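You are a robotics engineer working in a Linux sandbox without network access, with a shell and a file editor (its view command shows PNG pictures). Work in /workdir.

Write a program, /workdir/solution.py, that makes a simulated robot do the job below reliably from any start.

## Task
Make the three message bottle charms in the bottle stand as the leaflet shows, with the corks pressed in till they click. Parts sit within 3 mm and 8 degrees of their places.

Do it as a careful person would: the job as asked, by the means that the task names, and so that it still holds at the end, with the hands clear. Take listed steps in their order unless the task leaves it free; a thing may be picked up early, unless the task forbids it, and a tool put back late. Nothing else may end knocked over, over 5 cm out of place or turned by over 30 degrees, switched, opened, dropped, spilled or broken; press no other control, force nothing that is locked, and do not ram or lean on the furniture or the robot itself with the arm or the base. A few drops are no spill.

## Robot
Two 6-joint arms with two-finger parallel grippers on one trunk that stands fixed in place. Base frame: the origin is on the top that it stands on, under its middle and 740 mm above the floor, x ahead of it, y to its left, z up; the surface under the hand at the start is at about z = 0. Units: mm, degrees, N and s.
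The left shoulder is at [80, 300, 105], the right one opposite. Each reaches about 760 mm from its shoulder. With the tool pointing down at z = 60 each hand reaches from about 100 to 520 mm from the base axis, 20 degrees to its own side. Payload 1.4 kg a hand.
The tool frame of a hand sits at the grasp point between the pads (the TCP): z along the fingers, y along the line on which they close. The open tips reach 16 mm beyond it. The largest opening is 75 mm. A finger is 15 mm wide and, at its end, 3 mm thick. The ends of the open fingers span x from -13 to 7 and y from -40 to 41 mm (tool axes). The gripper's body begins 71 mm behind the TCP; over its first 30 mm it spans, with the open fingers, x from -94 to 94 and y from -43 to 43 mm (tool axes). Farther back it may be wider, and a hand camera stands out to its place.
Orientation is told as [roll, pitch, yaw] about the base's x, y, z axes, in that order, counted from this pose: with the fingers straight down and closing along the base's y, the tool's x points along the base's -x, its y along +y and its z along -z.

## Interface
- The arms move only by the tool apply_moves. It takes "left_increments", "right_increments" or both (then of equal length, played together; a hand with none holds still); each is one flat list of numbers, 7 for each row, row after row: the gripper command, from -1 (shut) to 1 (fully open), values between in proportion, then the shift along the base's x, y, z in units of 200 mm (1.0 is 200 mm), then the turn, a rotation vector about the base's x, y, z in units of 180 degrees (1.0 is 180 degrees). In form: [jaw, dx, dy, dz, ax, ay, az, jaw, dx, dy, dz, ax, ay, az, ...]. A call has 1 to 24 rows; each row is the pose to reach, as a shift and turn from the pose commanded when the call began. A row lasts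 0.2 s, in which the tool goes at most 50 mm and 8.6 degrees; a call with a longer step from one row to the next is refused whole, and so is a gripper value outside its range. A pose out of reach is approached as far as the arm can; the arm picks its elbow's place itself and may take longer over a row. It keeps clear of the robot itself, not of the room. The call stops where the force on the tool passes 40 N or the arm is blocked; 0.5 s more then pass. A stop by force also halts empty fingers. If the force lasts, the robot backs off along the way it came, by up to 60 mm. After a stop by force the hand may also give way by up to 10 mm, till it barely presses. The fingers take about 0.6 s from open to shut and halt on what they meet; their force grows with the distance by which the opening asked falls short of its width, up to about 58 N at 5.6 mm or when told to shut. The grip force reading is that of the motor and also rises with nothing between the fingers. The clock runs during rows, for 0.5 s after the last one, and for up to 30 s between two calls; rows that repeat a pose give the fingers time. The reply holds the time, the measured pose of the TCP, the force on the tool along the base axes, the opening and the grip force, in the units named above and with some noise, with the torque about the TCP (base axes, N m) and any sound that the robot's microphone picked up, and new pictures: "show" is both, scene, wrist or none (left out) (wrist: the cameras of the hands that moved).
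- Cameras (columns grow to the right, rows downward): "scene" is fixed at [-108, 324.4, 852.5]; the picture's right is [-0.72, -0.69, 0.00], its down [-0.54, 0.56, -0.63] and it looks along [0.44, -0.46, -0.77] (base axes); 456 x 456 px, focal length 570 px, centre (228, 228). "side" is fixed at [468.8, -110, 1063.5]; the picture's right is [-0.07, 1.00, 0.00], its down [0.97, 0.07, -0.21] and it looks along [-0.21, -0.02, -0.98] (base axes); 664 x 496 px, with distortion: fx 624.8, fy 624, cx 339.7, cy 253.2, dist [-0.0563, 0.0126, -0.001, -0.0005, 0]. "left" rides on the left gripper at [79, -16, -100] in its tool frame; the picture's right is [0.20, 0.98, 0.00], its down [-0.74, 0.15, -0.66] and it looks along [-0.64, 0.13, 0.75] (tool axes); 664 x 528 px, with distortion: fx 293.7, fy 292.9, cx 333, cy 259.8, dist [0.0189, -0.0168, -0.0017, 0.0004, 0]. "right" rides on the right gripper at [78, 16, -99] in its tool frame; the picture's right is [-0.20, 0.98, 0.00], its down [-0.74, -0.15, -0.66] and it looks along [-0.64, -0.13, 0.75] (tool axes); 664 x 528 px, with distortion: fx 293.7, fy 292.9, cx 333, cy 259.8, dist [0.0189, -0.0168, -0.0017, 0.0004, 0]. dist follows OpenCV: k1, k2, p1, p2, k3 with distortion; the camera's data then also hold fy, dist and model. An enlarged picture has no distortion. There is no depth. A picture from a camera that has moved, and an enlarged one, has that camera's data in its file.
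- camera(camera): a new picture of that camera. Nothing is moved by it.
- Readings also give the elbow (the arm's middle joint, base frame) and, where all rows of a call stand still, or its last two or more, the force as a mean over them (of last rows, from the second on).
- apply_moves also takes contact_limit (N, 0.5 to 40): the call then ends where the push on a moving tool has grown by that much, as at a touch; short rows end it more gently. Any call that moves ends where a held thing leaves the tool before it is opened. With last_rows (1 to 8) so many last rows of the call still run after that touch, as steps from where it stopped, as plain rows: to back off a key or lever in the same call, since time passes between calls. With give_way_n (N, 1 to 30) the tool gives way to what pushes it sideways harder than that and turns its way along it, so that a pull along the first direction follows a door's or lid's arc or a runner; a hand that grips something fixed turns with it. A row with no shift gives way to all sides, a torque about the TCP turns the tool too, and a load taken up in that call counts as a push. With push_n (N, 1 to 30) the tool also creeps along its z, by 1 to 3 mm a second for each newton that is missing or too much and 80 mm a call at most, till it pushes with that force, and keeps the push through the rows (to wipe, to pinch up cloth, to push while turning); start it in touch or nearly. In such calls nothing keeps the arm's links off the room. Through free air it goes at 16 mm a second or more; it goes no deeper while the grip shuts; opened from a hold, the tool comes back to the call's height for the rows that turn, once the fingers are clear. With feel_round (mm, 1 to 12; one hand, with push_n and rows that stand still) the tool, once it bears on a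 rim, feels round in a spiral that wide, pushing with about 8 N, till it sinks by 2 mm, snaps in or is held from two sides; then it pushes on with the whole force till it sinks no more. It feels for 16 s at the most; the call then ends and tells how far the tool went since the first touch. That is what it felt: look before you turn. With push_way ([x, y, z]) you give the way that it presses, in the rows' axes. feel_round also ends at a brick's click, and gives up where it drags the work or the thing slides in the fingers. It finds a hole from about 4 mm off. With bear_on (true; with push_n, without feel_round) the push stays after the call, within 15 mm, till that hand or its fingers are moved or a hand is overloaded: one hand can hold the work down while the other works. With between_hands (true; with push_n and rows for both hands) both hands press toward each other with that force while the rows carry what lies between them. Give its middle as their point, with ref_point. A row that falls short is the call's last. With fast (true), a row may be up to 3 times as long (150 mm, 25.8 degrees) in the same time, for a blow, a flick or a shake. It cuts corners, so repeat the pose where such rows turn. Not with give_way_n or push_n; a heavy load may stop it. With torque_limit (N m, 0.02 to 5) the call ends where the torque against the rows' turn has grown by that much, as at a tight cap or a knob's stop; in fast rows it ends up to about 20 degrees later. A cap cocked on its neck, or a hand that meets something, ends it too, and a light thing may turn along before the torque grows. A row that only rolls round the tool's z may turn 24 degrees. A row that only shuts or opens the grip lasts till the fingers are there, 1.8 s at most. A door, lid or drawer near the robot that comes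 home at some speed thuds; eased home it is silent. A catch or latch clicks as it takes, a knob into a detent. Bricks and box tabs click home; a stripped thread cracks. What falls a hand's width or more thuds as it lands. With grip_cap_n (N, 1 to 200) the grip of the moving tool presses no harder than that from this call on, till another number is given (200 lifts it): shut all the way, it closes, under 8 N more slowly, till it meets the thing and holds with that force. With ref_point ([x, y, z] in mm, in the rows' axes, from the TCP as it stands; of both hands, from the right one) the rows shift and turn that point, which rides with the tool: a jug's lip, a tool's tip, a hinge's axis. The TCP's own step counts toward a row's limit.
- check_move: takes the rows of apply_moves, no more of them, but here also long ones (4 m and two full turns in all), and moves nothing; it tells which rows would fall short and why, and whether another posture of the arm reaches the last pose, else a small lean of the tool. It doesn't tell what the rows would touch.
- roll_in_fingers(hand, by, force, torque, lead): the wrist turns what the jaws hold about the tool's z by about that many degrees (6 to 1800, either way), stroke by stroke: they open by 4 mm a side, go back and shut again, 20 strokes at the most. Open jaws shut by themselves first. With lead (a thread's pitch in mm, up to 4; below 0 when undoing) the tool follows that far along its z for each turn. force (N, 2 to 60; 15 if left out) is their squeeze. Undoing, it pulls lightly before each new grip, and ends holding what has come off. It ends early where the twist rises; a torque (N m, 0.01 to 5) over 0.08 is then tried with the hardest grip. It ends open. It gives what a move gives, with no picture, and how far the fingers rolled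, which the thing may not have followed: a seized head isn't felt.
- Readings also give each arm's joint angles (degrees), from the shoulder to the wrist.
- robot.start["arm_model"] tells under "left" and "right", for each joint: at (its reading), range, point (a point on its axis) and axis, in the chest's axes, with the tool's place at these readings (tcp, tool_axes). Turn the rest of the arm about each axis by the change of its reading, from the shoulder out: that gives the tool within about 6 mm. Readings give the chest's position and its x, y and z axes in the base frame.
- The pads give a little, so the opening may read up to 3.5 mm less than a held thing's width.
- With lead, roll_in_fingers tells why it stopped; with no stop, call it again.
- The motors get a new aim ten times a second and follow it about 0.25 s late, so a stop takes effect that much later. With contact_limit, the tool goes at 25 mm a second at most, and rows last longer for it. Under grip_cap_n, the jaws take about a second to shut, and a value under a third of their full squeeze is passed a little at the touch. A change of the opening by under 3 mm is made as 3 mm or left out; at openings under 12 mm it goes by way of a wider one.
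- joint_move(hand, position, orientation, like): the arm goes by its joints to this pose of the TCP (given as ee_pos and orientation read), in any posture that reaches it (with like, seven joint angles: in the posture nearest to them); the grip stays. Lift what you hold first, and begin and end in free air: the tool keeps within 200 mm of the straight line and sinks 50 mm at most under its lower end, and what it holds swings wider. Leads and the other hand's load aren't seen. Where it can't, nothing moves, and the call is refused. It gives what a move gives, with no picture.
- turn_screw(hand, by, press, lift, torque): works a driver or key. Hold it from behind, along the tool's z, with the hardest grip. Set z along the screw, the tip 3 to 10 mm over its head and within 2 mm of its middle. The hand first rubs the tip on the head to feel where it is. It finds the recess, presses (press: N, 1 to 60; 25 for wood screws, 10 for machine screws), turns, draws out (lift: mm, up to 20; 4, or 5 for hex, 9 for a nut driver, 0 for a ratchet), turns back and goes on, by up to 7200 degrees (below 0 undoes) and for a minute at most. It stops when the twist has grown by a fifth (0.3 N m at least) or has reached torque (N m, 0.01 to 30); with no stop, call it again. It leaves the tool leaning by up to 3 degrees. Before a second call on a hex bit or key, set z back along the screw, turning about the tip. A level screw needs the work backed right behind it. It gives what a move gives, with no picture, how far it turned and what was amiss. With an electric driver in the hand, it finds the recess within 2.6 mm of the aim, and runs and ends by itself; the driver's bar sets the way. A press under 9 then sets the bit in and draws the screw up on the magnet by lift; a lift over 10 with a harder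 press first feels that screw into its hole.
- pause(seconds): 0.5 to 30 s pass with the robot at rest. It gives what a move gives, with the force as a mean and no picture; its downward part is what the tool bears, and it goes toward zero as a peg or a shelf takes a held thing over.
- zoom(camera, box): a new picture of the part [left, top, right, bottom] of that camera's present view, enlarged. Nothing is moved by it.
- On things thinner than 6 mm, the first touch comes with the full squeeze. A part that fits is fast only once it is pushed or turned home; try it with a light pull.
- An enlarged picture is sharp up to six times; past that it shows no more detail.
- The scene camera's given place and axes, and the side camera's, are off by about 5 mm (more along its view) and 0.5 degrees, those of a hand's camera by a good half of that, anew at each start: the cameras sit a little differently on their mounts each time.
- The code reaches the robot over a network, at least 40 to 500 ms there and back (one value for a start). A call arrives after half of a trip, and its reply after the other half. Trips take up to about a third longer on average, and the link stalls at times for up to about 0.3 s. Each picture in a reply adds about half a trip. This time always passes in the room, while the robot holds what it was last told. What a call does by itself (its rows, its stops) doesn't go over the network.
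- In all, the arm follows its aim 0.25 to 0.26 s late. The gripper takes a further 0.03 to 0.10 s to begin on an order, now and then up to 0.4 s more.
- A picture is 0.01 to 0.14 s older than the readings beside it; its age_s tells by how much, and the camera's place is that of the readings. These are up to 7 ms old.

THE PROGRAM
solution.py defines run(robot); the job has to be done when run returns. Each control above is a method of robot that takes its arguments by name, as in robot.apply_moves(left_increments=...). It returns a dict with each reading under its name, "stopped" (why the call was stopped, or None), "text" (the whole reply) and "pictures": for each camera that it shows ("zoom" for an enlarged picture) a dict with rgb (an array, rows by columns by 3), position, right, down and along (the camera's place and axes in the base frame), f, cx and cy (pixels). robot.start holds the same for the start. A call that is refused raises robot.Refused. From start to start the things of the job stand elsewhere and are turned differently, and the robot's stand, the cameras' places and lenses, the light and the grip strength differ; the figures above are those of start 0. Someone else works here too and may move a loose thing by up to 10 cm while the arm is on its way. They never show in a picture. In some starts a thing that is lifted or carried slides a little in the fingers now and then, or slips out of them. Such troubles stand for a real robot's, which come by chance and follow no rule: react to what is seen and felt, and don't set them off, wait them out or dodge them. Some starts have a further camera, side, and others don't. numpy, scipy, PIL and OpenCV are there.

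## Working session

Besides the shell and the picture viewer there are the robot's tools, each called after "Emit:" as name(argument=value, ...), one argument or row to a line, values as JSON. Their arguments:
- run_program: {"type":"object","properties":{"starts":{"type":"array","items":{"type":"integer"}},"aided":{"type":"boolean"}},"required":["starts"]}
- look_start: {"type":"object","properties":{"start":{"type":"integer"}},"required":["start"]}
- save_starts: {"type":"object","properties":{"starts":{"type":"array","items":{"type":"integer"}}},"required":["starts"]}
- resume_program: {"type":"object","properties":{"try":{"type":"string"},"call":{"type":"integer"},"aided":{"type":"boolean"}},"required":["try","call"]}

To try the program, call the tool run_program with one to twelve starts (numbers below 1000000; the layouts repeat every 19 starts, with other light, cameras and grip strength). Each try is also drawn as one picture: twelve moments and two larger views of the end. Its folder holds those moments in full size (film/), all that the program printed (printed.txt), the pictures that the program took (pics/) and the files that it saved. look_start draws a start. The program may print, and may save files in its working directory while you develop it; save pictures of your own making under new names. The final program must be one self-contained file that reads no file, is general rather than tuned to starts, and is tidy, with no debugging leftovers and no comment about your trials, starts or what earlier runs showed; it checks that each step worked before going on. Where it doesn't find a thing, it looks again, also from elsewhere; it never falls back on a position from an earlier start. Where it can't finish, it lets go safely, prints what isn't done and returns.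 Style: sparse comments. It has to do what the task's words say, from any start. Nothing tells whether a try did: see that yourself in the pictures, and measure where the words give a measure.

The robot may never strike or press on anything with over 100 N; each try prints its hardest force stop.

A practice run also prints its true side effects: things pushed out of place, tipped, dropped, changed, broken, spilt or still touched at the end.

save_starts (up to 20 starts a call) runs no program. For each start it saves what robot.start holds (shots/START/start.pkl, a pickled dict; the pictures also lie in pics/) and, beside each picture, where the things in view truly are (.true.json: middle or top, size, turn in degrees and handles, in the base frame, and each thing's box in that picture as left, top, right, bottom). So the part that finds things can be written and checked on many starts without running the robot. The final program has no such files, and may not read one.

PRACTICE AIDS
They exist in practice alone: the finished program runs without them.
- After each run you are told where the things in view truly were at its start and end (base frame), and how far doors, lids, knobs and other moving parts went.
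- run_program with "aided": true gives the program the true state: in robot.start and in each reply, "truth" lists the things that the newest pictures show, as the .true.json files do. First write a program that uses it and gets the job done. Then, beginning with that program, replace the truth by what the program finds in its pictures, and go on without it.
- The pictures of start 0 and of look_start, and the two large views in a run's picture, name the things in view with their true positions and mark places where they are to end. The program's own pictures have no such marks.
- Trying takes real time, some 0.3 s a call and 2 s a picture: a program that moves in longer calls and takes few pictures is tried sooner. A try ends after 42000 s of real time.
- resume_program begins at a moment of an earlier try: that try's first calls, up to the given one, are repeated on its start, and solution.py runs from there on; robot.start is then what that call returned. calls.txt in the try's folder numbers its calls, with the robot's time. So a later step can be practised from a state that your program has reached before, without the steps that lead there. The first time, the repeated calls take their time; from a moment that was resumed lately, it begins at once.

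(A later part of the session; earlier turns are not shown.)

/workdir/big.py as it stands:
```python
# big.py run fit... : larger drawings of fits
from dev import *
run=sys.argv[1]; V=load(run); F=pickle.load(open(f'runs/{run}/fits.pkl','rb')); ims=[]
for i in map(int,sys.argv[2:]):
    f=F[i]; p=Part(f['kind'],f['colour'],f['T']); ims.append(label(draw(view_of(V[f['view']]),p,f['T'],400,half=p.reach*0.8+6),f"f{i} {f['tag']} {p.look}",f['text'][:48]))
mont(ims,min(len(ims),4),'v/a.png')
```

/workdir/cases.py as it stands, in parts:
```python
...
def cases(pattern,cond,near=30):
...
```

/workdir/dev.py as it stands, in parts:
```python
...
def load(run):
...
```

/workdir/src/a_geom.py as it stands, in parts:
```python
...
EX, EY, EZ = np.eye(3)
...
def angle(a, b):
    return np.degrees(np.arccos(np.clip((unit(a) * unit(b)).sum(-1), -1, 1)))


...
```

View /workdir/v/a.png

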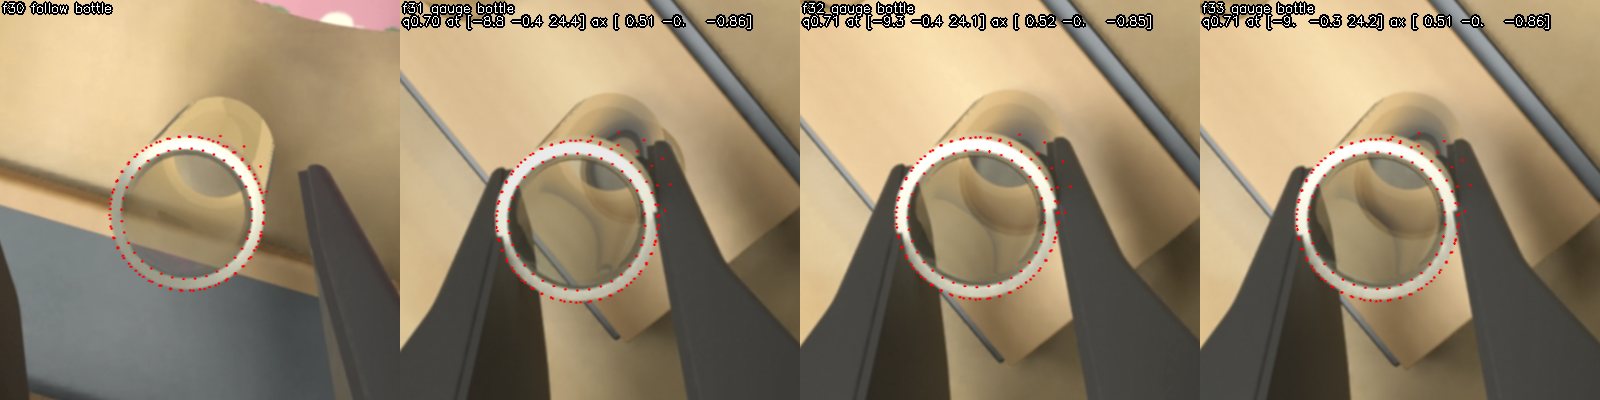

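```bash
cd /workdir && sed -n 1,330p src/d_parts.py
```

```text
# ---------------------------------------------------------------- parts

# Colours as (log red/green, log green/blue), with the felt taken as neutral.
CHROMA = {"pink": (0.46, -0.11), "yellow": (0.18, 0.95), "teal": (-0.8, 0.01), "blue": (-0.37, -0.5),
          "green": (-0.52, 0.58), "red": (1.08, 0.12), "purple": (0.4, -0.6)}
PEARLS, SCROLLS = ("pink", "yellow", "teal"), ("blue", "green", "red")
WOOD = np.array([0.175, 0.32])
# How glassy a tint is: glass makes wood and felt a little greener, and the pink fabric paler.
GLASS = ((-0.3, 0.07, 0.15, 0.26, 0.38), (6, -1.4, 1.5, 1.5, -1.2))

# Convex solids of revolution as (z, radius) pairs; z points to the end that belongs on top.
TUBE, BORE, COLLAR = ((-29, 8.3), (-27.5, 9.75), (24, 9.75)), ((-26, 7.5), (24, 7.5)), ((24, 10), (29, 10))
HEAD, SHANK = ((-6, 9.75), (5, 9.75), (6, 8.8)), ((-14, 6.2), (-12, 7.25), (-6, 7.25))
EYELET, EYELET_Z, EYELET_RADIUS = ((6, 1.5), (8, 3.6), (11, 3.6), (13.2, 1.5)), 9.5, 3.0
ROLL, BAND = ((-15, 5.5), (-14.5, 6), (14.5, 6), (15, 5.5)), ((-7, 6.15), (7, 6.15))
BALL = tuple((6.5 * math.sin(a), 6.5 * math.cos(a)) for a in np.linspace(-1.5, 1.5, 17))
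SOLIDS = {"bottle": [TUBE, COLLAR], "cork": [HEAD, SHANK, EYELET], "scroll": [ROLL], "pearl": [BALL]}

# Edges to look for: (sort, solid or circle, solids that hide it, spacing, weights of own colour, of light, of any contrast).
EDGES = {
    "bottle": [("outline", BORE, [COLLAR], 3.0, (1.2, 0, 0.15)), ("outline", TUBE, [COLLAR], 4.0, (0.4, 0, 0.8)),
               ("outline", COLLAR, [BORE], 1.5, (0, 0, 1.0)), ("band", (24, 10, -1), [], 1.5, (-0.5, 0, 0.8)),
               ("face", (29, 10.05, 1), [], 1.5, (0, 2.0, 0.3)), ("face", (29, 8.5, 1), [], 1.5, (0, -2.0, 0.3)),
               ("inner", (24, 8.5, -1), [], 1.5, (0, 0, 1.0))],
    "cork": [("outline", HEAD, [SHANK], 1.2, (1.2, 0, 0.25)), ("outline", SHANK, [HEAD], 1.2, (1.2, 0, 0.25))],
    "scroll": [("sides", BAND, [], 1.0, (1.5, 0, 0)), ("band", (-7, 6.15, -1), [], 1.0, (1.5, 0, 0)),
               ("band", (7, 6.15, 1), [], 1.0, (1.5, 0, 0)), ("outline", ROLL, [BAND], 1.5, (0, 0, 0.8))],
    "pearl": [("outline", BALL, [], 1.0, (1.2, 0, 0.2))],
}
# By how many mm the edges seem to lie outside the true ones, and how much that varies.
BLOOM = {"bottle": (0.05, 0.03), "cork": (0.06, 0.03), "scroll": (0.0, 0.03), "pearl": (-0.1, 0.2)}


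def ramp(x, zero, one):
    return np.clip((x - zero) / (one - zero), 0, 1)


def shades(rgb, gains, name):
    """Light, colour along the line from felt to wood, and colour across it, of which glare leaves only strong colours."""
    r, g, b = np.moveaxis(np.log(np.maximum(rgb * gains, 0) + 4), -1, 0)
    across = (r - g - (g - b) * WOOD[0] / WOOD[1]) * (1 if name in CHROMA else ramp(rgb.max(-1), 253, 243))
    return np.stack([b, g - b, across], axis=-1).astype(np.float32)


def likeness(shade, name):
    """How much each pixel has of a material's or a colour's look, from 0 to 1."""
    along, across = shade[..., 1], shade[..., 2]
    if name == "cork":
        return ramp(across + 0.12 * np.minimum(along, 0.45), 0.055, 0.11) * ramp(along, 0.1, 0.35) * ramp(across, 0.25, 0.17)
    if name == "bottle":
        return ramp(across, 0.02, -0.07) * ramp(across, -0.2, -0.13) + ramp(across, 0.45, 0.25) * ramp(across, 0.1, 0.17)
    if name == "brass":
        return ramp(across, -0.02, -0.12) * ramp(along, 0.35, 0.55)
    seen = np.stack([across + along * WOOD[0] / WOOD[1], along], axis=-1)
    want = np.array(CHROMA[name])
    share = seen @ want / (want @ want)
    astray = norm(seen - share[..., None] * want) / norm(want)
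    return (ramp(share, *((0.42, 0.75) if name == "yellow" else (0.2, 0.65))) * ramp(astray, 0.45, 0.25)
            * ramp(share, 2.0, 1.6) * (ramp(across, -0.08, -0.18) if name == "yellow" else 1))


class Patch(View):
    """The part of a view round a point, looked at squarely and at a set number of pixels per mm."""

    def __init__(self, view, point, half, scale):
        away = norm(point - view.eye)
        n = int(half * scale)
        R = Rotation.align_vectors([point - view.eye], [view.T[:3, 2]])[0].as_matrix() @ view.T[:3, :3]
        self.T, self.scale, self.f = pose(R, view.eye), scale, away * scale
        self.c, self.size = np.array([n, n], float), np.array([2 * n + 1] * 2)
        self.grain = away / view.f
        H = np.array([[view.f, 0, view.c[0]], [0, view.f, view.c[1]], [0, 0, 1]]) @ view.T[:3, :3].T @ R
        H = H @ np.array([[1, 0, -n], [0, 1, -n], [0, 0, self.f]])
        shrink = 0.4 / (self.grain * scale)
        rgb = cv2.GaussianBlur(view.rgb, (0, 0), shrink) if shrink > 0.6 else view.rgb
        flags = dict(dsize=tuple(self.size.tolist()), flags=cv2.INTER_LINEAR | cv2.WARP_INVERSE_MAP)
        self.rgb = cv2.warpPerspective(rgb, H, borderMode=cv2.BORDER_REPLICATE, **flags)
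        self.free = cv2.warpPerspective(view.free, H, **flags)
        self.gains = view.gains

    def shade(self, blur, name=None):
        return shades(cv2.GaussianBlur(self.rgb, (0, 0), blur * self.scale), self.gains, name)

    def layers(self, name, blur):
        shade = self.shade(blur, name)
        own = np.interp(shade[..., 2], *GLASS) if name == "bottle" else likeness(shade, name)
        return np.dstack([shade, own]).astype(np.float32)


@functools.lru_cache(None)
def rings(solid, step=7.5):
    return np.vstack([bearing(np.arange(0, 360, step)) * r + EZ * z for z, r in solid])


def silhouette(view, T, solid):
    """The corners of a solid's outline, in its own frame and in the picture."""
    own = rings(solid)
    uv = view.pixels(move(T, own))
    order = cv2.convexHull(uv.astype(np.float32), returnPoints=False)[:, 0]
    return own[order], uv[order]


def region(patch, T, solids, grow=0.0):
    """Mask of some solids, grown by some mm."""
    mask = np.zeros(patch.size[::-1], np.uint8)
    for solid in solids:
        cv2.fillConvexPoly(mask, np.round(silhouette(patch, T, solid)[1] * 16).astype(np.int32), 1, cv2.LINE_8, 4)
    n = 2 * int(abs(grow) * patch.scale + 0.5) + 1
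    return (cv2.dilate if grow > 0 else cv2.erode)(mask, cv2.getStructuringElement(cv2.MORPH_ELLIPSE, (n, n))) > 0


def edge_points(patch, T, sort, shape, spacing):
    """Points on one edge in the part's frame and in the picture, with their outward normals there."""
    if sort in ("outline", "sides"):
        own, uv = (np.vstack([a, a[:1]]) for a in silhouette(patch, T, shape))
        run = np.r_[0, np.cumsum(norm(np.diff(uv, axis=0)))]
        at = np.linspace(0, run[-1], int(run[-1] / patch.scale / spacing), endpoint=False) + 0.01
        k = np.searchsorted(run, at) - 1
        if sort == "sides":
            at, k = (a[own[k, 2] != own[k + 1, 2]] for a in (at, k))
        t = ((at - run[k]) / (run[k + 1] - run[k]))[:, None]
        n = unit(uv[k + 1] - uv[k])[:, ::-1] * (1, -1)
        return own[k] * (1 - t) + own[k + 1] * t, uv[k] * (1 - t) + uv[k + 1] * t, n
    z, r, up = shape
    out = bearing(np.arange(0, 360, math.degrees(spacing / r)))
    sight = unit(move(inv(T), patch.eye) - out * r - EZ * z)
    facing = (sight * out).sum(1)
    out = out[{"band": facing > 0.15, "face": sight[:, 2] * up > 0.25, "inner": (facing < -0.3) & (sight[:, 2] > 0.4)}[sort]]
    own, away = out * r + EZ * z, out if sort == "face" else EZ * up
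    return (own, *image_normals(patch, move(T, own), np.cross(EZ, out) @ T[:3, :3].T, away @ T[:3, :3].T))


def part_edges(patch, T, kind, shaded=False):
    """All edges of a kind of part: own points, pixels, normals and weights."""
    rows = []
    for sort, shape, covers, spacing, weights in EDGES[kind]:
        own, uv, n = edge_points(patch, T, sort, shape, min(spacing, 2.0) if shaded else spacing)
        if shaded or (sort == "face" and T[2, 2] < 0.6):
            weights = (0, 0, 1.0) if weights[1] else (0.4, 0, 1.0) if kind == "pearl" else weights
        keep = np.ones(len(uv), bool)
        for cover in covers:
            corners = silhouette(patch, T, cover)[1]
            sides = unit(np.roll(corners, -1, axis=0) - corners)[:, ::-1] * (1, -1)
            keep &= (uv @ sides.T - (corners * sides).sum(1)).max(1) > 0.3 * patch.scale
        rows.append(np.hstack([own, uv, n, np.broadcast_to(weights, own.shape)])[keep])
    return np.split(np.vstack(rows), [3, 5, 7], axis=1)


def edge_strength(layers, uv, n, weights, width):
    """How well the picture steps as expected at uv, which may have a further axis of places to try."""
    step = sample(layers, uv - n[:, None] * width) - sample(layers, uv + n[:, None] * width)
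    contrast = np.sqrt((step[..., 0] / 0.3) ** 2 + (step[..., 1] / 0.13) ** 2 + (step[..., 2] / 0.12) ** 2)
    own, light, any_ = weights.T[..., None]
    return own * np.tanh(step[..., 3] / 1.5) * 1.6 + light * step[..., 0] + any_ * 1.5 * np.tanh(contrast / 1.5)


def along_axis(axis, like=np.eye(3)):
    """The frame like a given one whose z is the axis."""
    return Rotation.align_vectors([axis], [like[:, 2]])[0].as_matrix() @ like


def spread(mm, degrees):
    return np.diag(np.square(np.r_[np.broadcast_to(mm, 3), np.broadcast_to(degrees, 3)]).astype(float))


def shifted(T, six):
    return pose(rot(six[3:]) @ T[:3, :3], T[:3, 3] + six[:3])


class Part:
    """A loose part with its pose T, and that pose's covariance P."""

    def __init__(self, kind, colour, T, P=None):
        self.kind, self.colour, self.T = kind, colour, T
        self.P = spread(2, 5) if P is None else P
        self.score, self.home, self.view, self.shaded = 0.0, None, None, False
        self.sure, self.tries = False, 0

    def __str__(self):
        return f"{self.colour} {self.kind}" if self.colour else self.kind

    @property
    def place(self):
        return self.T[:3, 3]

    @property
    def axis(self):
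        return self.T[:3, 2]

    @property
    def radius(self):
        return max(r for _, r in SOLIDS[self.kind][0])

    @property
    def reach(self):
        return max(math.hypot(*pair) for solid in SOLIDS[self.kind] for pair in solid)

    @property
    def look(self):
        return self.colour or self.kind

    def points(self):
        """Points on the surface, in the part's own frame."""
        return np.vstack([rings(solid[::len(solid) // 5 + 1], 30) for solid in SOLIDS[self.kind]] + [rings(((0, self.radius),), 30)])

    def width(self, grasp):
        """The size between the pads, with the part at a pose in the tool's frame."""
        return self.depth(EZ) + self.depth(-EZ) if abs(grasp[1, 2]) > 0.7 else 2 * self.radius

    def depth(self, axis):
        """How far the part reaches below its middle with its axis so."""
        return max(r * norm(axis[:2]) - z * axis[2] for solid in SOLIDS[self.kind] for z, r in solid)

    def distance(self, pts):
        own = move(inv(self.T), pts)
        if self.kind == "pearl":
            return norm(own) - self.radius
        d = np.array([[norm(own[..., :2]) - max(r for _, r in solid), np.maximum(solid[0][0] - own[..., 2], own[..., 2] - solid[-1][0])]
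                      for solid in SOLIDS[self.kind]])
        return (np.hypot(*np.maximum(d, 0).swapaxes(0, 1)) + np.minimum(d.max(1), 0)).min(0)

    def slide(self, view, poses, reach):
        """Slides the part's edges over a view, for each of some poses; gives the best scores and places."""
        middle = np.mean([T[:3, 3] for T in poses], axis=0)
        patch = Patch(view, middle, self.reach + reach + max(norm(T[:3, 3] - middle) for T in poses) + 8, 2.5)
        layers, scores, places = patch.layers(self.look, 0.6), [], []
        offsets = grid(*[np.arange(-int(reach), int(reach) + 0.5)] * 2)
        offsets = offsets[norm(offsets) <= reach + 0.5]
        for T in poses:
            _, uv, n, weights = part_edges(patch, T, self.kind, self.shaded)
            keep = slice(None, None, len(uv) // 80 + 1)
            tried = uv[keep, None] + offsets * patch.scale
            seen = patch.sees(tried)
            score = (np.tanh(edge_strength(layers, tried, n[keep], weights[keep], patch.scale)) * seen).sum(0)
            score = score / (0.7 * seen.sum(0) + 0.3 * len(seen) + 1e-6)
            scores.append(score.max())
            places.append(T[:3, 3] + patch.T[:3, :2] @ offsets[score.argmax()] * norm(T[:3, 3] - view.eye) / norm(middle - view.eye))
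        return np.array(scores), np.array(places)

    def agreement(self, view, T):
        return self.slide(view, [T], 1)[0][0]

    def evidence(self, view, poses, qualities):
        """What speaks for each of some poses; a bottle seen end on has fewer edges to its credit."""
        gains = np.asarray(qualities) - 0.25
        if self.kind != "bottle":
            return gains
        patch = Patch(view, poses[0][:3, 3], 4, 2.5)
        body = np.array([(part_edges(patch, T, self.kind)[0][:, 2] < 23).sum() for T in poses])
        return gains * (50 + body) / 120

    def fit(self, view, prior, P, start=None):
        """Fits the edges closely; gives the share that matched, the pose and its covariance."""
        start = prior if start is None else start
        patch = Patch(view, start[:3, 3], self.reach + 9, 7.0)
        x = np.r_[start[:3, 3] - prior[:3, 3], rotvec(start[:3, :3] @ prior[:3, :3].T), 0.0]
        bloom, doubt = BLOOM[self.kind]
        information = np.linalg.inv(np.block([[P, np.zeros((6, 1))], [np.zeros((1, 6)), (doubt + 0.6 * patch.grain) ** 2]]))
        finest, share, H = max(0.28, 1.3 * patch.grain), 0.0, information
        for reach, width in ((1.8, max(0.6, finest)), (1.0, max(0.45, finest)), (0.6, finest)):
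            layers = patch.layers(self.look, 0.55 * width)
            steps = np.linspace(-1, 1, 15) * (reach + width / 2)
            for _ in range(3):
                T = shifted(prior, x[:6])
                own, uv, n, weights = part_edges(patch, T, self.kind, self.shaded)
                line = uv[:, None] + n[:, None] * steps[:, None] * patch.scale
                seen = patch.sees(line).all(1)
                if seen.sum() < 12:
                    return 0.0, prior, P
                strength = sum(edge_strength(layers, line + d * n[:, None, ::-1] * (1, -1), n, weights, width * patch.scale)
                               for d in (-2.5, 0, 2.5)) / 3
                r, height = peak(strength * (1 - 0.3 * (steps / steps[-1]) ** 2), steps)
                r, trust = r - x[6] - bloom, ramp(height, 0.15, 0.6) * seen
                J = slope(lambda d: (patch.pixels(move(shifted(T, d), own)) * n).sum(1) / patch.scale, np.zeros(6))[1]
                J = np.column_stack([J, np.ones(len(J))])
                w = trust / (1 + (r / (0.3 * reach)) ** 2) / (0.2 + patch.grain) ** 2
                H = J.T @ (J * w[:, None]) + information
                x = x + np.linalg.solve(H, J.T @ (w * r) - information @ x)
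                if not norm(prior[:3, 3] + x[:3] - start[:3, 3]) < 30:
                    return 0.0, prior, P
                share = (trust * (np.abs(r) < 0.2 + 0.6 * patch.grain)).sum() / (0.8 * seen.sum() + 0.2 * len(seen))
        return share, shifted(prior, x[:6]), np.linalg.inv(H)[:6, :6]

    def colouring(self, view, T):
        """How much of the part's face has its colour, and how mottled it is."""
        patch = Patch(view, T[:3, 3], self.reach + 4, 3.0)
        near_end = ((7, 6), (15, 6)) if (view.eye - T[:3, 3]) @ T[:3, 2] > 0 else ((-15, 6), (-7, 6))
        shown, hiding = {"bottle": ([BORE], [COLLAR]), "cork": ([HEAD, SHANK], []),
                         "scroll": ([BAND], [near_end]), "pearl": ([BALL], [])}[self.kind]
        inside = region(patch, T, shown, -1.5 if self.kind == "cork" else -0.8) & ~region(patch, T, hiding, 0.5) & (patch.free > 0)
        if inside.sum() < 40:
            return 0.0, 0.0
        mottle = np.abs(patch.shade(0.4)[..., 0] - patch.shade(1.2)[..., 0])
        return likeness(patch.shade(0.5, self.look), self.look)[inside].mean(), np.median(mottle[inside])

    def marks(self, view, T):
        """From -1 to 1: whether a cork's eyelet or a bottle's collar shows where it should, and a pearl has no hole."""
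        patch = Patch(view, T[:3, 3], self.reach + 5, 4.0)
        eye = move(inv(T), view.eye)
        if self.kind == "bottle":
            side, shade = 10 * bearing(heading(eye) + np.arange(-60, 61, 8.0)), patch.shade(0.3)
            uv = [patch.pixels(move(T, np.vstack([side + EZ * (z + d) for d in (-1.3, 0, 1.3)]))) for z in (26.5, 20)]
            if min(patch.sees(a).mean() for a in uv) < 0.3:
                return 0.0
            if unit(eye)[2] > 0.8:
                return 1.0
            collar, glass = (np.median(sample(shade, a)[patch.sees(a)], axis=0) for a in uv)
            return ramp(collar[0] - glass[0], -0.1, 0.25) + ramp(abs(collar[1] - 0.13), 0.15, 0.06) - 1
        if self.kind == "pearl":
            light = cv2.GaussianBlur(patch.rgb.max(-1), (0, 0), 2)[region(patch, T, [BALL], -1.8) & (patch.free > 0)]
            return ramp(np.percentile(light, 5) / np.percentile(light, 70), 0.35, 0.65) - 1 if len(light) else 0.0
        if self.kind == "scroll":
            return 0.0
        brass = patch.layers("brass", 0.2)[..., 3] * patch.free
        due = region(patch, T, [EYELET], 0.7) & (patch.free > 0)
        if eye[2] < 0:
            due &= ~region(patch, T, [HEAD], -0.7)
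        found, astray, area = (a.sum() / patch.scale ** 2 for a in (brass[due], brass[~due], due))
        return (min(found, 6) - min(astray, 6) - np.clip(0.25 * (area - 22) - found, 0, 6)) / 6

    def axes(self, across=None):
        """Directions that the axis may have, within a plane if its normal is given."""
        if self.kind == "pearl":
            return EZ[None]
        level, step = (4, 7) if self.kind == "bottle" else (10, 25)
        rows = [EZ[None], -EZ[None], bearing(np.arange(0, 360, level))]
        for rise in np.radians(np.arange(step, 80, step)):
            ring = bearing(np.linspace(0, 360, int(360 / step * math.cos(rise)), endpoint=False)) * math.cos(rise)
```

```bash
cd /workdir && cat dev.py; cat tl.py; cat tg.py; cat tf.py; python3 big.py 027_start68 29 30
```

```text
# loads the library part of the program and a run's saved views
import pickle,glob,json,os,sys,time
import numpy as np,cv2
from mont import mont
for f in sorted(glob.glob('/workdir/src/[a-w]_*.py')): exec(compile(open(f).read(),f,'exec'))
np.set_printoptions(precision=2,suppress=True,linewidth=200)
def load(run):
    V=pickle.load(open(f'/workdir/runs/{run}/views.pkl','rb'))
    files=[f for f in sorted(glob.glob(f'/workdir/runs/{run}/pics/*.png')) if not os.path.basename(f).startswith('000')]
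    if not glob.glob(f'/workdir/runs/{run}/pics/000*'): files=files[1:]
    for k,d in enumerate(V):
        d['file']=files[d.get('k',k)]
    if 'gains' not in V[0]:
        for hand in ('left','right'):
            g=tint(V,hand)
            for d in V:
                if d['hand']==hand: d['gains']=g
    return V
def tint(V,hand):
    out=[]
    for d in V:
        if d['hand']==hand and d['tag']=='wide' and len(out)<1000:
            v=view_of(d)
            for n,P in d['places'].items():
                if n!='stand':
                    uv=v.pixels(move(P,grid(np.arange(-100,100,10),[-110,-90,0,10,110],[8]))); c=sample(v.rgb,uv)[v.sees(uv)]
                    out+=list(c[:,1:2]/c)
    return np.median(out,0)
def draw(v,part,T,size=200,half=None):
    half=half or part.reach+6
    p=Patch(v,T[:3,3],half,size/2/half); im=bgr(p); im=np.clip(im*(130/max(np.median(im),40)),0,255).astype(np.uint8)
    own,uv,n,w=part_edges(p,T,part.kind)
    for a in uv: cv2.circle(im,tuple(np.round(a*8).astype(int).tolist()),5,(0,0,255),-1,cv2.LINE_AA,3)
    return im[:size,:size].copy()
def label(im,*lines):
    for k,l in enumerate(lines): cv2.putText(im,l,(2,12+13*k),0,.42,(0,0,0),3); cv2.putText(im,l,(2,12+13*k),0,.42,(255,255,255),1)
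    return im
def view_of(d):
    rgb=cv2.imread(d['file'])[...,::-1]
    v=View(dict(d['pic'],rgb=rgb)); v.T=d['T']; v.gains=np.float32(d.get('gains',(1,1,1)))
    for s in fingers(d['opening'])+BODY: v.hide(move(v.T@inv(d['lens']),s),1)
    return v
def bgr(v): return np.clip(v.rgb[...,::-1],0,255).astype(np.uint8).copy()
def hull(im,v,pts,col,sc=1):
    uv=(v.pixels(pts)+0.5)*sc-0.5
    cv2.polylines(im,[cv2.convexHull(np.round(uv*8).astype(np.int32))],True,col,1,cv2.LINE_AA,3)
exec(open('/workdir/src/x_restore.py').read())
# tl.py kind: replays the first fit of loose parts (wide hypotheses) against the truth
from cases import *
kind=sys.argv[1]; cell=restore('runs/019_start32','t199'); rng=np.random.default_rng(1); rows=[]; k=0
for run,i,f,d,V,t in cases('01[3-9]* 02*',lambda f:f['kind']==kind and f['tag'] in('seen','NOT'),35):
    k+=1
    if t['tilt']<20 and k%5: continue
    v=view_of(d); part=Part(kind,f['colour'],np.eye(4))
    axis=t['G'][:3,:3]@bearing(t['yaw']-90)*np.sin(np.radians(t['tilt']))+EZ*np.cos(np.radians(t['tilt']))
    if not v.sees(v.pixels(t['at'][None]))[0]: continue
    at=t['at']+axis*rng.uniform(-8,8)*(kind=='bottle' and t['tilt']>20)+rng.normal(0,1.5,3)
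    across=np.cross(axis,at-v.eye) if kind=='bottle' and t['tilt']>20 else None
    poses=[pose(along_axis(a),at) for a in part.axes(across)] if kind!='bottle' or t['tilt']>20 else [pose(np.eye(3),at)]+[pose(along_axis(a),at) for a in part.axes(np.cross(EZ,at-v.eye))]
    q,T,P=part.locate(v,poses,18 if kind=='bottle' else 8,spread(5,8))
    e=T[:3,3]-t['at']; ray=unit(t['at']-v.eye); side=norm(np.cross(e,ray)); a=min(angle(T[:3,2],turn(EZ,w)@axis) for w in (0,90,180,270)); ok=part.plausible(v,T,q)
    rows.append((side,a,q,ok))
    if side>3.5 or a>12 or not ok: print(run,i,'side %.1f angle %.0f q%.2f'%(side,a,q),'ok' if ok else 'NOT','tilt %.0f/%d'%(angle(T[:3,2],EZ),t['tilt']))
r=np.array(rows); print(len(r),'median',np.median(r,0),'90%',np.percentile(r,90,axis=0))
# tg.py kind [slip]: replays the in-hand measurements against the truth
from cases import *
kind=sys.argv[1]; slip=float(sys.argv[2]) if len(sys.argv)>2 else 0
cell=restore('runs/019_start32','t199'); rng=np.random.default_rng(1); rows=[]; prev=None
for run,i,f,d,V,t in cases('01[7-9]* 02*',lambda f:f['kind']==kind and f['tag']=='gauge'):
    if d['grasp'] is None: continue
    v=view_of(d); tool=v.T@inv(d['lens']); prior=d['grasp']; T0=tool@prior
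    if norm(T0[:3,3]-t['at'])>3.5 or (kind!='pearl' and abs(angle(T0[:3,2],EZ)-t['tilt'])>3.5 and abs(angle(-T0[:3,2],EZ)-t['tilt'])>3.5): continue
    class A: pass
    arm=A(); arm.lens=d['lens']; arm.held=Part(kind,f['colour'],T0); pad=shift((0,0,10))
    arm.grasp=shift((rng.uniform(-1,1)*slip/8,0,rng.uniform(-1,1)*slip/8))@pad@pose(turn(EY,rng.uniform(-1,1)*slip*(kind!='pearl')))@inv(pad)@prior
    arm.taken=arm.grasp
    try: q=cell.gauge(arm,v)
    except Trouble: print(run,i,'lost'); continue
    T=arm.held.T; e=T[:3,3]-t['at']; tilt=angle(T[:3,2],EZ)-t['tilt'] if kind!='pearl' else 0
    endon=angle(T0[:3,2],v.eye-T0[:3,3]); rows.append((norm(e),abs(tilt),angle(T[:3,2],T0[:3,2]),endon,q))
    if norm(e)>3 or rows[-1][2]>4.5: print(run,i,'err',e.round(1),'tilt %.0f turned %.0f endon %.0f q%.2f'%(tilt,rows[-1][2],endon,q))
r=np.array(rows); print(len(r),'median',np.median(r,0),'90%',np.percentile(r,90,axis=0))
# tf.py kind: replays follow-ups from the logged pose plus noise
from cases import *
kind=sys.argv[1]; cell=restore('runs/019_start32','t199'); rng=np.random.default_rng(1); rows=[]
for run,i,f,d,V,t in cases('01[7-9]* 02*',lambda f:f['kind']==kind and f['tag'] in('follow','NOFOLLOW'),3.5):
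    if abs(angle(f['T'][:3,2],EZ)-t['tilt'])>4 or (t['tilt']<20 and (i%4 or d['grasp'] is not None)): continue
    v=view_of(d); part=Part(kind,f['colour'],shifted(f['T'],np.r_[rng.normal(0,.7,3),rng.normal(0,.7,3)]),spread(0.7,1.0))
    ok=cell.follow_up(part,v); e=part.place-t['at']; side=norm(np.cross(e,unit(t['at']-v.eye)))
    rows.append((side,norm(e),abs(angle(part.axis,EZ)-t['tilt']),part.agreement(v,part.T),ok))
    if not ok or side>2.5: print(run,i,'side %.1f'%side,ok)
r=np.array(rows); print(len(r),'mean',r.mean(0),'90%',np.percentile(r,90,axis=0),'10%',np.percentile(r,10,axis=0))
```

```bash
cd /workdir && sed -n 330,400p src/d_parts.py; cat cases.py
```

```text
            ring = bearing(np.linspace(0, 360, int(360 / step * math.cos(rise)), endpoint=False)) * math.cos(rise)
            rows += [ring + EZ * math.sin(rise), ring - EZ * math.sin(rise)]
        axes = np.vstack(rows)
        keep = axes[:, 2] >= (0 if self.kind == "scroll" else -1)
        if across is not None:
            keep[2:] &= np.abs(axes[2:] @ unit(across)) < 0.14
        return axes[keep]

    def unlikely(self, T):
        """A toll on poses in which the part would have to lean on something."""
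        rise = abs(T[2, 2])
        return (0.08 < rise < 0.99) * (0.04 + 0.12 * rise * (self.kind == "bottle"))

    def refit(self, view, T, P, start):
        """Like fit, but with a quality from 0 to 1 that also counts the part's marks."""
        share, T, P = self.fit(view, T, P, start)
        return (share + self.agreement(view, T)) / 2 + 0.1 * self.marks(view, T), T, P

    def weigh(self, view, start, prior, earlier):
        """Fits a pose in a view, with the depth from an earlier one; gives (evidence, quality, pose, covariance)."""
        quality, T, P = self.refit(view, start, prior, start)
        total = max(self.evidence(view, [T], [quality])[0], 0.05)
        if earlier is not None:
            loose = P + spread(1.0, 0.5)
            second, there, tight = self.refit(earlier, T, loose, pose(T[:3, :3], self.slide(earlier, [T], 7)[1][0]))
            total += max(self.evidence(earlier, [there], [second])[0], 0.05)
            gain = P @ np.linalg.inv(loose)
            both = shifted(T, gain @ np.r_[there[:3, 3] - T[:3, 3], rotvec(there[:3, :3] @ T[:3, :3].T)])
            if second > 0.35 and self.agreement(view, both) > self.agreement(view, T) - 0.1:
                T, P = both, P + gain @ (tight - loose) @ gain.T
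        return total - self.unlikely(T), quality, T, P

    def locate(self, view, poses, reach, prior, earlier=None):
        """The best of some poses in a view, as (quality, pose, covariance)."""
        scores, places = self.slide(view, poses, reach)
        tried, fits = [], [(-9.0, 0.0, poses[0], prior)]
        for k in np.argsort([self.unlikely(T) for T in poses] - self.evidence(view, poses, scores)):
            if len(tried) < 5 and all(angle(poses[k][:3, 2], other) > 22 for other in tried) and scores[k] > 0.5 * scores.max():
                tried.append(poses[k][:3, 2])
                fits.append(self.weigh(view, pose(poses[k][:3, :3], places[k]), prior, earlier))
        T = max(fits, key=lambda fit: fit[0])[2]
        if self.kind == "bottle" and abs(T[2, 2]) < 0.5:
            ends = [pose(along_axis(bearing(heading(T[:3, 2]) + 180 + a)), T[:3, 3]) for a in range(-6, 7, 2)]
            scores, places = self.slide(view, ends, 5)
            fits.append(self.weigh(view, pose(ends[scores.argmax()][:3, :3], places[scores.argmax()]), prior, earlier))
        return max(fits, key=lambda fit: fit[0])[1:]

    def plausible(self, view, T, quality):
        colour, mottle = self.colouring(view, T)
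        if self.kind == "bottle":
            return quality > (0.38 if colour > 0.45 else 0.6 if colour > 0.26 or T[2, 2] > 0.6 else 0.78)
        if self.kind == "cork":
            return quality > 0.45 and colour > 0.45 and mottle > 0.022
        return quality > (0.55 if self.kind == "pearl" else 0.45) and colour > 0.45 and self.marks(view, T) > -0.55

    def shows_inside(self, view):
        """Whether a pearl's colour or a scroll's spiral shows in the middle of a bottle seen from above."""
        patch = Patch(view, self.place, 3.2, 8.0)
        pearls = [colour for colour in PEARLS if likeness(patch.shade(0.3, colour), colour).mean() > 0.4]
        if self.kind == "pearl":
            return self.colour in pearls
        return not pearls and np.median(np.abs(patch.shade(0.12)[..., 0] - patch.shade(0.6)[..., 0])) > 0.02

    def eyelet(self, view):
        """A cork's pose with x in the plane of its eyelet, and how clearly that shows."""
        patch = Patch(view, move(self.T, EZ * EYELET_Z), 7, 10.0)
        brass = patch.layers("brass", 0.12)[..., 3]
        around, yaws, scores = np.radians(np.arange(0, 360, 10))[:, None], np.arange(0, 180, 1.5), []
        for yaw in yaws:
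            loop = move(self.T, EZ * EYELET_Z + EYELET_RADIUS * (np.cos(around) * bearing(yaw) + np.sin(around) * EZ))
            drawn = np.zeros(patch.size, np.float32)
# logged fits with the truth beside them
from dev import *
def G_of(d):
    A=[];B=[]
    for t in d['things']:
        for n in RACKS:
            if n.split()[0] in t['name'] and n.split()[-1] in t['name'] and (n=='stand')==('stand' in t['name']) and n in d['places']:
                A.append(t['centre'][:2]); B.append(d['places'][n][:2,3])
    if not A: return np.eye(4)
    A,B=np.array(A),np.array(B); a,b=A-A.mean(0),B-B.mean(0)
    th=np.degrees(np.arctan2((a[:,0]*b[:,1]-a[:,1]*b[:,0]).sum(),(a*b).sum()))
    return flat(*B.mean(0),th)@flat(*-A.mean(0),0)
def cases(pattern,cond,near=30):
    for run in sorted(sum([glob.glob('runs/'+p) for p in pattern.split()],[])):
        run=os.path.basename(run)
        if not os.path.exists(f'runs/{run}/fits.pkl'): continue
        V=load(run); F=pickle.load(open(f'runs/{run}/fits.pkl','rb'))
        for i,f in enumerate(F):
            if f['view']>=len(V) or not cond(f): continue
            d=V[f['view']]; word={'cork':'stopper'}.get(f['kind'],f['kind'])
            ts=[t for t in d.get('truth') or [] if t['name'].endswith(word) and t['name'].startswith(f['colour'] or '')]
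            if not ts: continue
            G=G_of(d); t=min(ts,key=lambda t:norm(move(G,t['centre'])-f['T'][:3,3]))
            if norm(move(G,t['centre'])-f['T'][:3,3])<near: yield run,i,f,d,V,dict(t,at=move(G,t['centre']),G=G)
```

View /workdir/v/a.png

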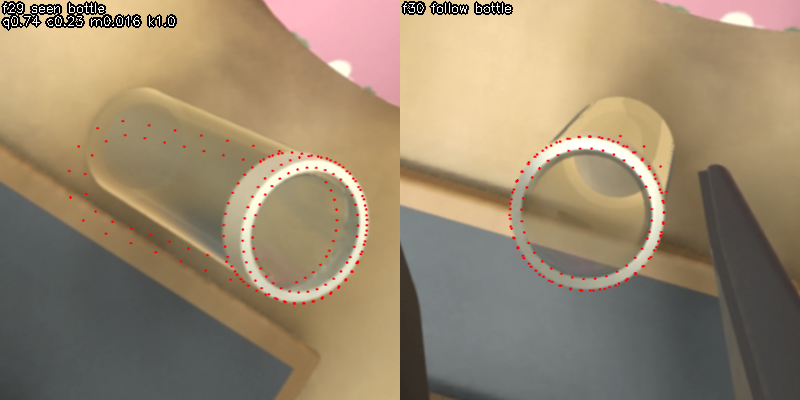

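```bash
cd /workdir && cat > t50.py <<'E'
from cases import *
import collections
c=collections.Counter()
for f in glob.glob('shots/*/pics/*scene*.true.json'):
    T=json.load(open(f)); T=T.get('things',T) if isinstance(T,dict) else T
    for t in T:
        if t['name']=='charm bottle': c[round(t.get('tilt',-1))]+=1
print(sorted(c.items()))
rows=[]
for run,i,f,d,V,t in cases('01[7-9]* 02*',lambda f:f['kind']=='bottle' and f['tag'] in('seen',),15):
    a=angle(f['T'][:3,2],EZ)
    if t['tilt']<30:
        rows.append(a-t['tilt'])
        if abs(a-t['tilt'])>3 or t['tilt']>1: print(run,i,'%.1f'%a,t['tilt'],f['text'],t['at'].round())
print(len(rows),np.percentile(rows,[50,90,97]))
print('gauge')
rows=[]
for run,i,f,d,V,t in cases('01[7-9]* 02*',lambda f:f['kind']=='bottle' and f['tag'] in('gauge',),15):
    a=angle(f['T'][:3,2],EZ)
    if a<5:
        rows.append(t['tilt'])
        if t['tilt']>=3: print(run,i,'%.1f'%a,t['tilt'],f['text'],(f['T'][:3,3]-t['at']).round(1))
print(len(rows),np.bincount(np.round(rows).astype(int)))
E
python3 t50.py
```

```text
[(0, 43), (62, 1), (89, 1), (90, 12)]
018_start28 10 118.8 0 q0.42 c0.80 m0.006 k0.0 [ 369. -178.   29.]
019_start24 43 3.7 0 q0.80 c0.53 m0.009 k1.0 [ 273. -364.   29.]
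019_start28 11 120.0 0 q0.44 c0.79 m0.005 k0.0 [ 372. -175.   29.]
020_start51 31 4.1 10 q0.97 c0.02 m0.049 k1.0 [ 211. -190.   44.]
020_start51 32 5.8 10 q0.78 c0.07 m0.017 k1.0 [ 212. -190.   44.]Traceback (most recent call last):
  File "/workdir/t50.py", line 10, in <module>
    for run,i,f,d,V,t in cases('01[7-9]* 02*',lambda f:f['kind']=='bottle' and f['tag'] in('seen',),15):
                         ~~~~~^^^^^^^^^^^^^^^^^^^^^^^^^^^^^^^^^^^^^^^^^^^^^^^^^^^^^^^^^^^^^^^^^^^^^^^^^
  File "/workdir/cases.py", line 17, in cases
    V=load(run); F=pickle.load(open(f'runs/{run}/fits.pkl','rb'))
  File "/workdir/dev.py", line 13, in load
    if 'gains' not in V[0]:
                      ~^^^
IndexError: list index out of range
```

```bash
cd /workdir && sed -i "s/        if not os.path.exists(f'runs\/{run}\/fits.pkl'): continue/        if not os.path.exists(f'runs\/{run}\/fits.pkl') or os.path.getsize(f'runs\/{run}\/views.pkl')<100: continue/" cases.py && python3 t50.py
```

```text
[(0, 43), (62, 1), (89, 1), (90, 12)]
018_start28 10 118.8 0 q0.42 c0.80 m0.006 k0.0 [ 369. -178.   29.]
019_start24 43 3.7 0 q0.80 c0.53 m0.009 k1.0 [ 273. -364.   29.]
019_start28 11 120.0 0 q0.44 c0.79 m0.005 k0.0 [ 372. -175.   29.]
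020_start51 31 4.1 10 q0.97 c0.02 m0.049 k1.0 [ 211. -190.   44.]
020_start51 32 5.8 10 q0.78 c0.07 m0.017 k1.0 [ 212. -190.   44.]
027_start64 29 14.3 0 q0.60 c0.29 m0.016 k1.0 [401. 174.  37.]
027_start68 29 6.9 0 q0.74 c0.23 m0.016 k1.0 [372.  93.  29.]
027_start74 11 177.3 0 q0.65 c0.90 m0.008 k0.4 [454. -17.  37.]
028_start68 0 6.5 0 q0.73 c0.24 m0.014 k1.0 [372.  93.  29.]
127 [0.21 1.09 8.51]
gauge
018_start22 33 4.2 4 q0.62 at [ 8.5  0.1 23. ] ax [-0.5   0.   -0.87] [-0.3  0.2  0.2]
019_start24 36 0.3 12 q0.82 at [-6.8 -0.1 30.6] ax [ 0.58  0.   -0.81] [ 4.9  4.1 -2.7]
019_start24 37 0.1 13 q0.82 at [-7.  -0.1 30.7] ax [ 0.58  0.   -0.81] [ 5.1  4.4 -2.5]
019_start24 38 0.5 13 q0.82 at [-7.1 -0.2 30.9] ax [ 0.59  0.01 -0.81] [ 5.   4.4 -2.9]
019_start24 39 0.5 14 q0.81 at [-7.2 -0.3 31.2] ax [ 0.59  0.01 -0.81] [ 5.4  4.6 -3.2]
019_start24 40 0.3 14 q0.81 at [-7.3 -0.4 31.4] ax [ 0.59  0.01 -0.81] [ 5.2  4.3 -3.2]
019_start24 41 0.7 14 q0.81 at [-7.6 -0.4 31.5] ax [ 0.6   0.01 -0.8 ] [ 3.5  6.4 -4.2]
019_start32 72 0.4 18 q0.73 at [-10.4  -0.6  32.6] ax [ 0.63 -0.01 -0.78] [ 7.7 -4.7 -6.5]
019_start32 73 0.5 18 q0.75 at [-10.6  -0.6  32.8] ax [ 0.63 -0.02 -0.78] [ 8.1 -4.1 -7.1]
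019_start32 74 0.5 18 q0.74 at [-10.8  -0.7  33.1] ax [ 0.63 -0.02 -0.78] [ 7.7 -4.2 -7.4]
019_start32 75 0.3 18 q0.74 at [-11.   -0.6  33.3] ax [ 0.63 -0.02 -0.78] [ 0.6  9.2 -7.7]
019_start32 85 0.3 19 q0.75 at [-8.   0.4 35.6] ax [ 0.55  0.01 -0.83] [ 9.6  1.7 -6. ]
019_start32 99 2.8 4 q0.85 at [ 8.5 -0.7 11.5] ax [ 0.62 -0.   -0.78] [ 2.8 -1.5  0. ]
019_start32 100 1.9 4 q0.84 at [ 8.  -0.8 11.3] ax [ 0.63  0.   -0.77] [ 2.3 -1.2 -0.2]
019_start32 101 2.6 3 q0.84 at [ 8.1 -1.  11.4] ax [ 0.63  0.01 -0.78] [ 2.8 -0.9 -0.2]
019_start32 102 2.0 3 q0.84 at [ 7.9 -1.2 11.4] ax [ 0.64  0.01 -0.77] [ 2.5 -0.7 -0.1]
019_start32 103 0.6 5 q0.82 at [ 7.6 -1.2 11.2] ax [ 0.64  0.02 -0.77] [-1.5  2.3 -0.7]
019_start33 32 0.3 20 q0.73 at [-10.2  -0.3  32.5] ax [ 0.6 -0.  -0.8] [ 4.5  8.3 -7.4]
019_start33 33 0.2 20 q0.75 at [-10.4  -0.4  32.8] ax [ 0.6 -0.  -0.8] [ 4.7  8.8 -8.5]
019_start33 39 0.2 19 q0.76 at [-11.9  -0.3  32.4] ax [ 0.61 -0.   -0.79] [ 7.8  5.2 -7.7]
019_start33 40 0.3 19 q0.74 at [-12.   -0.4  32.7] ax [ 0.6 -0.  -0.8] [ 7.8  5.7 -8.2]
019_start33 47 0.5 7 q0.85 at [ 7.7 -0.3 11.6] ax [ 0.62  0.01 -0.78] [ 1.6  2.6 -1.3]
019_start33 48 0.3 7 q0.85 at [ 7.7 -0.4 11.7] ax [ 0.62  0.01 -0.78] [ 1.2  3.4 -0.9]
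019_start33 49 0.2 7 q0.85 at [ 7.8 -0.5 11.7] ax [ 0.62  0.01 -0.78] [ 0.9  3.5 -1. ]
019_start33 50 0.0 7 q0.84 at [ 7.7 -0.5 11.8] ax [ 0.63  0.02 -0.78] [ 1.   3.8 -1.2]
019_start33 51 0.2 7 q0.84 at [ 7.8 -0.6 11.9] ax [ 0.62  0.02 -0.78] [ 0.2  3.9 -1.6]
019_start33 60 0.1 3 q0.59 at [13.8  0.2 22.8] ax [-0.81  0.02 -0.59] [ 0.3 -0.   0.3]
019_start33 61 0.1 3 q0.63 at [13.8  0.2 22.8] ax [-0.81  0.02 -0.59] [ 0.7 -0.   0.7]
019_start33 63 0.2 9 q0.63 at [10.8 -0.  25.3] ax [-0.74  0.02 -0.67] [ 3.4 -2.4  1.3]
020_start46 48 0.6 3 q0.78 at [-8.5  0.3 28.4] ax [ 0.62  0.   -0.78] [-0.   2.2 -1.7]
020_start46 49 0.5 4 q0.78 at [-8.3  0.3 28.5] ax [ 0.61  0.   -0.79] [-0.7  2.5 -1.3]
020_start46 50 0.5 4 q0.78 at [-8.4  0.3 28.5] ax [ 0.62  0.   -0.79] [ 0.3  2.1 -0.9]
020_start46 51 0.8 5 q0.78 at [-8.1  0.3 28.7] ax [ 0.61  0.   -0.79] [-0.9  2.9 -1. ]
020_start51 28 0.4 9 q0.50 at [ 4.   0.4 28.2] ax [-0.49  0.   -0.87] [ 3.4 -0.4  0.5]
020_start51 29 0.3 9 q0.59 at [ 3.  -0.  31.1] ax [-0.49  0.   -0.87] [ 5.6 -0.4 -2.2]
020_start51 34 4.2 5 q0.55 at [-2.8  0.4 26.8] ax [ 0.07 -0.   -1.  ] [0.3 0.3 0.1]
020_start53 48 0.5 3 q0.70 at [14.2 -0.3 22.7] ax [-0.8   0.01 -0.6 ] [-0.3  0.4  0.5]
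027_start67 44 0.9 3 q0.65 at [16.9 -0.6 22.2] ax [-0.81  0.01 -0.58] [ 0.1 -0.9  0. ]
027_start68 31 0.9 7 q0.70 at [-8.8 -0.4 24.4] ax [ 0.51 -0.   -0.86] [-2.2 -2.7 -0.6]
027_start68 32 1.2 7 q0.71 at [-9.3 -0.4 24.1] ax [ 0.52 -0.   -0.85] [-2.8 -3.8 -0.3]
027_start68 33 0.3 8 q0.71 at [-9.  -0.3 24.2] ax [ 0.51 -0.   -0.86] [-2.5 -3.4  0. ]
027_start68 34 0.6 8 q0.72 at [-9.3 -0.4 24.1] ax [ 0.52 -0.   -0.85] [-1.9 -3.1 -0. ]
027_start68 35 0.2 8 q0.72 at [-9.3 -0.3 24. ] ax [ 0.52 -0.   -0.85] [-2.2 -3.1 -0.1]
027_start68 36 0.3 8 q0.72 at [-9.4 -0.4 24. ] ax [ 0.52 -0.   -0.85] [-2.3 -3.2 -0.6]
027_start68 37 0.3 8 q0.73 at [-9.3 -0.3 24. ] ax [ 0.52 -0.   -0.85] [-1.7 -2.8 -0.3]
027_start68 38 0.2 8 q0.73 at [-9.4 -0.4 23.9] ax [ 0.53 -0.   -0.85] [-2.1 -3.3 -0.6]
027_start68 39 1.6 8 q0.66 at [-8.9 -0.3 24.3] ax [ 0.5  -0.   -0.86] [-0.3 -3.1 -1.3]
266 [119  94   6   7   5   3   0   7   7   3   0   0   1   2   3   0   0   0   4   3   2]
```

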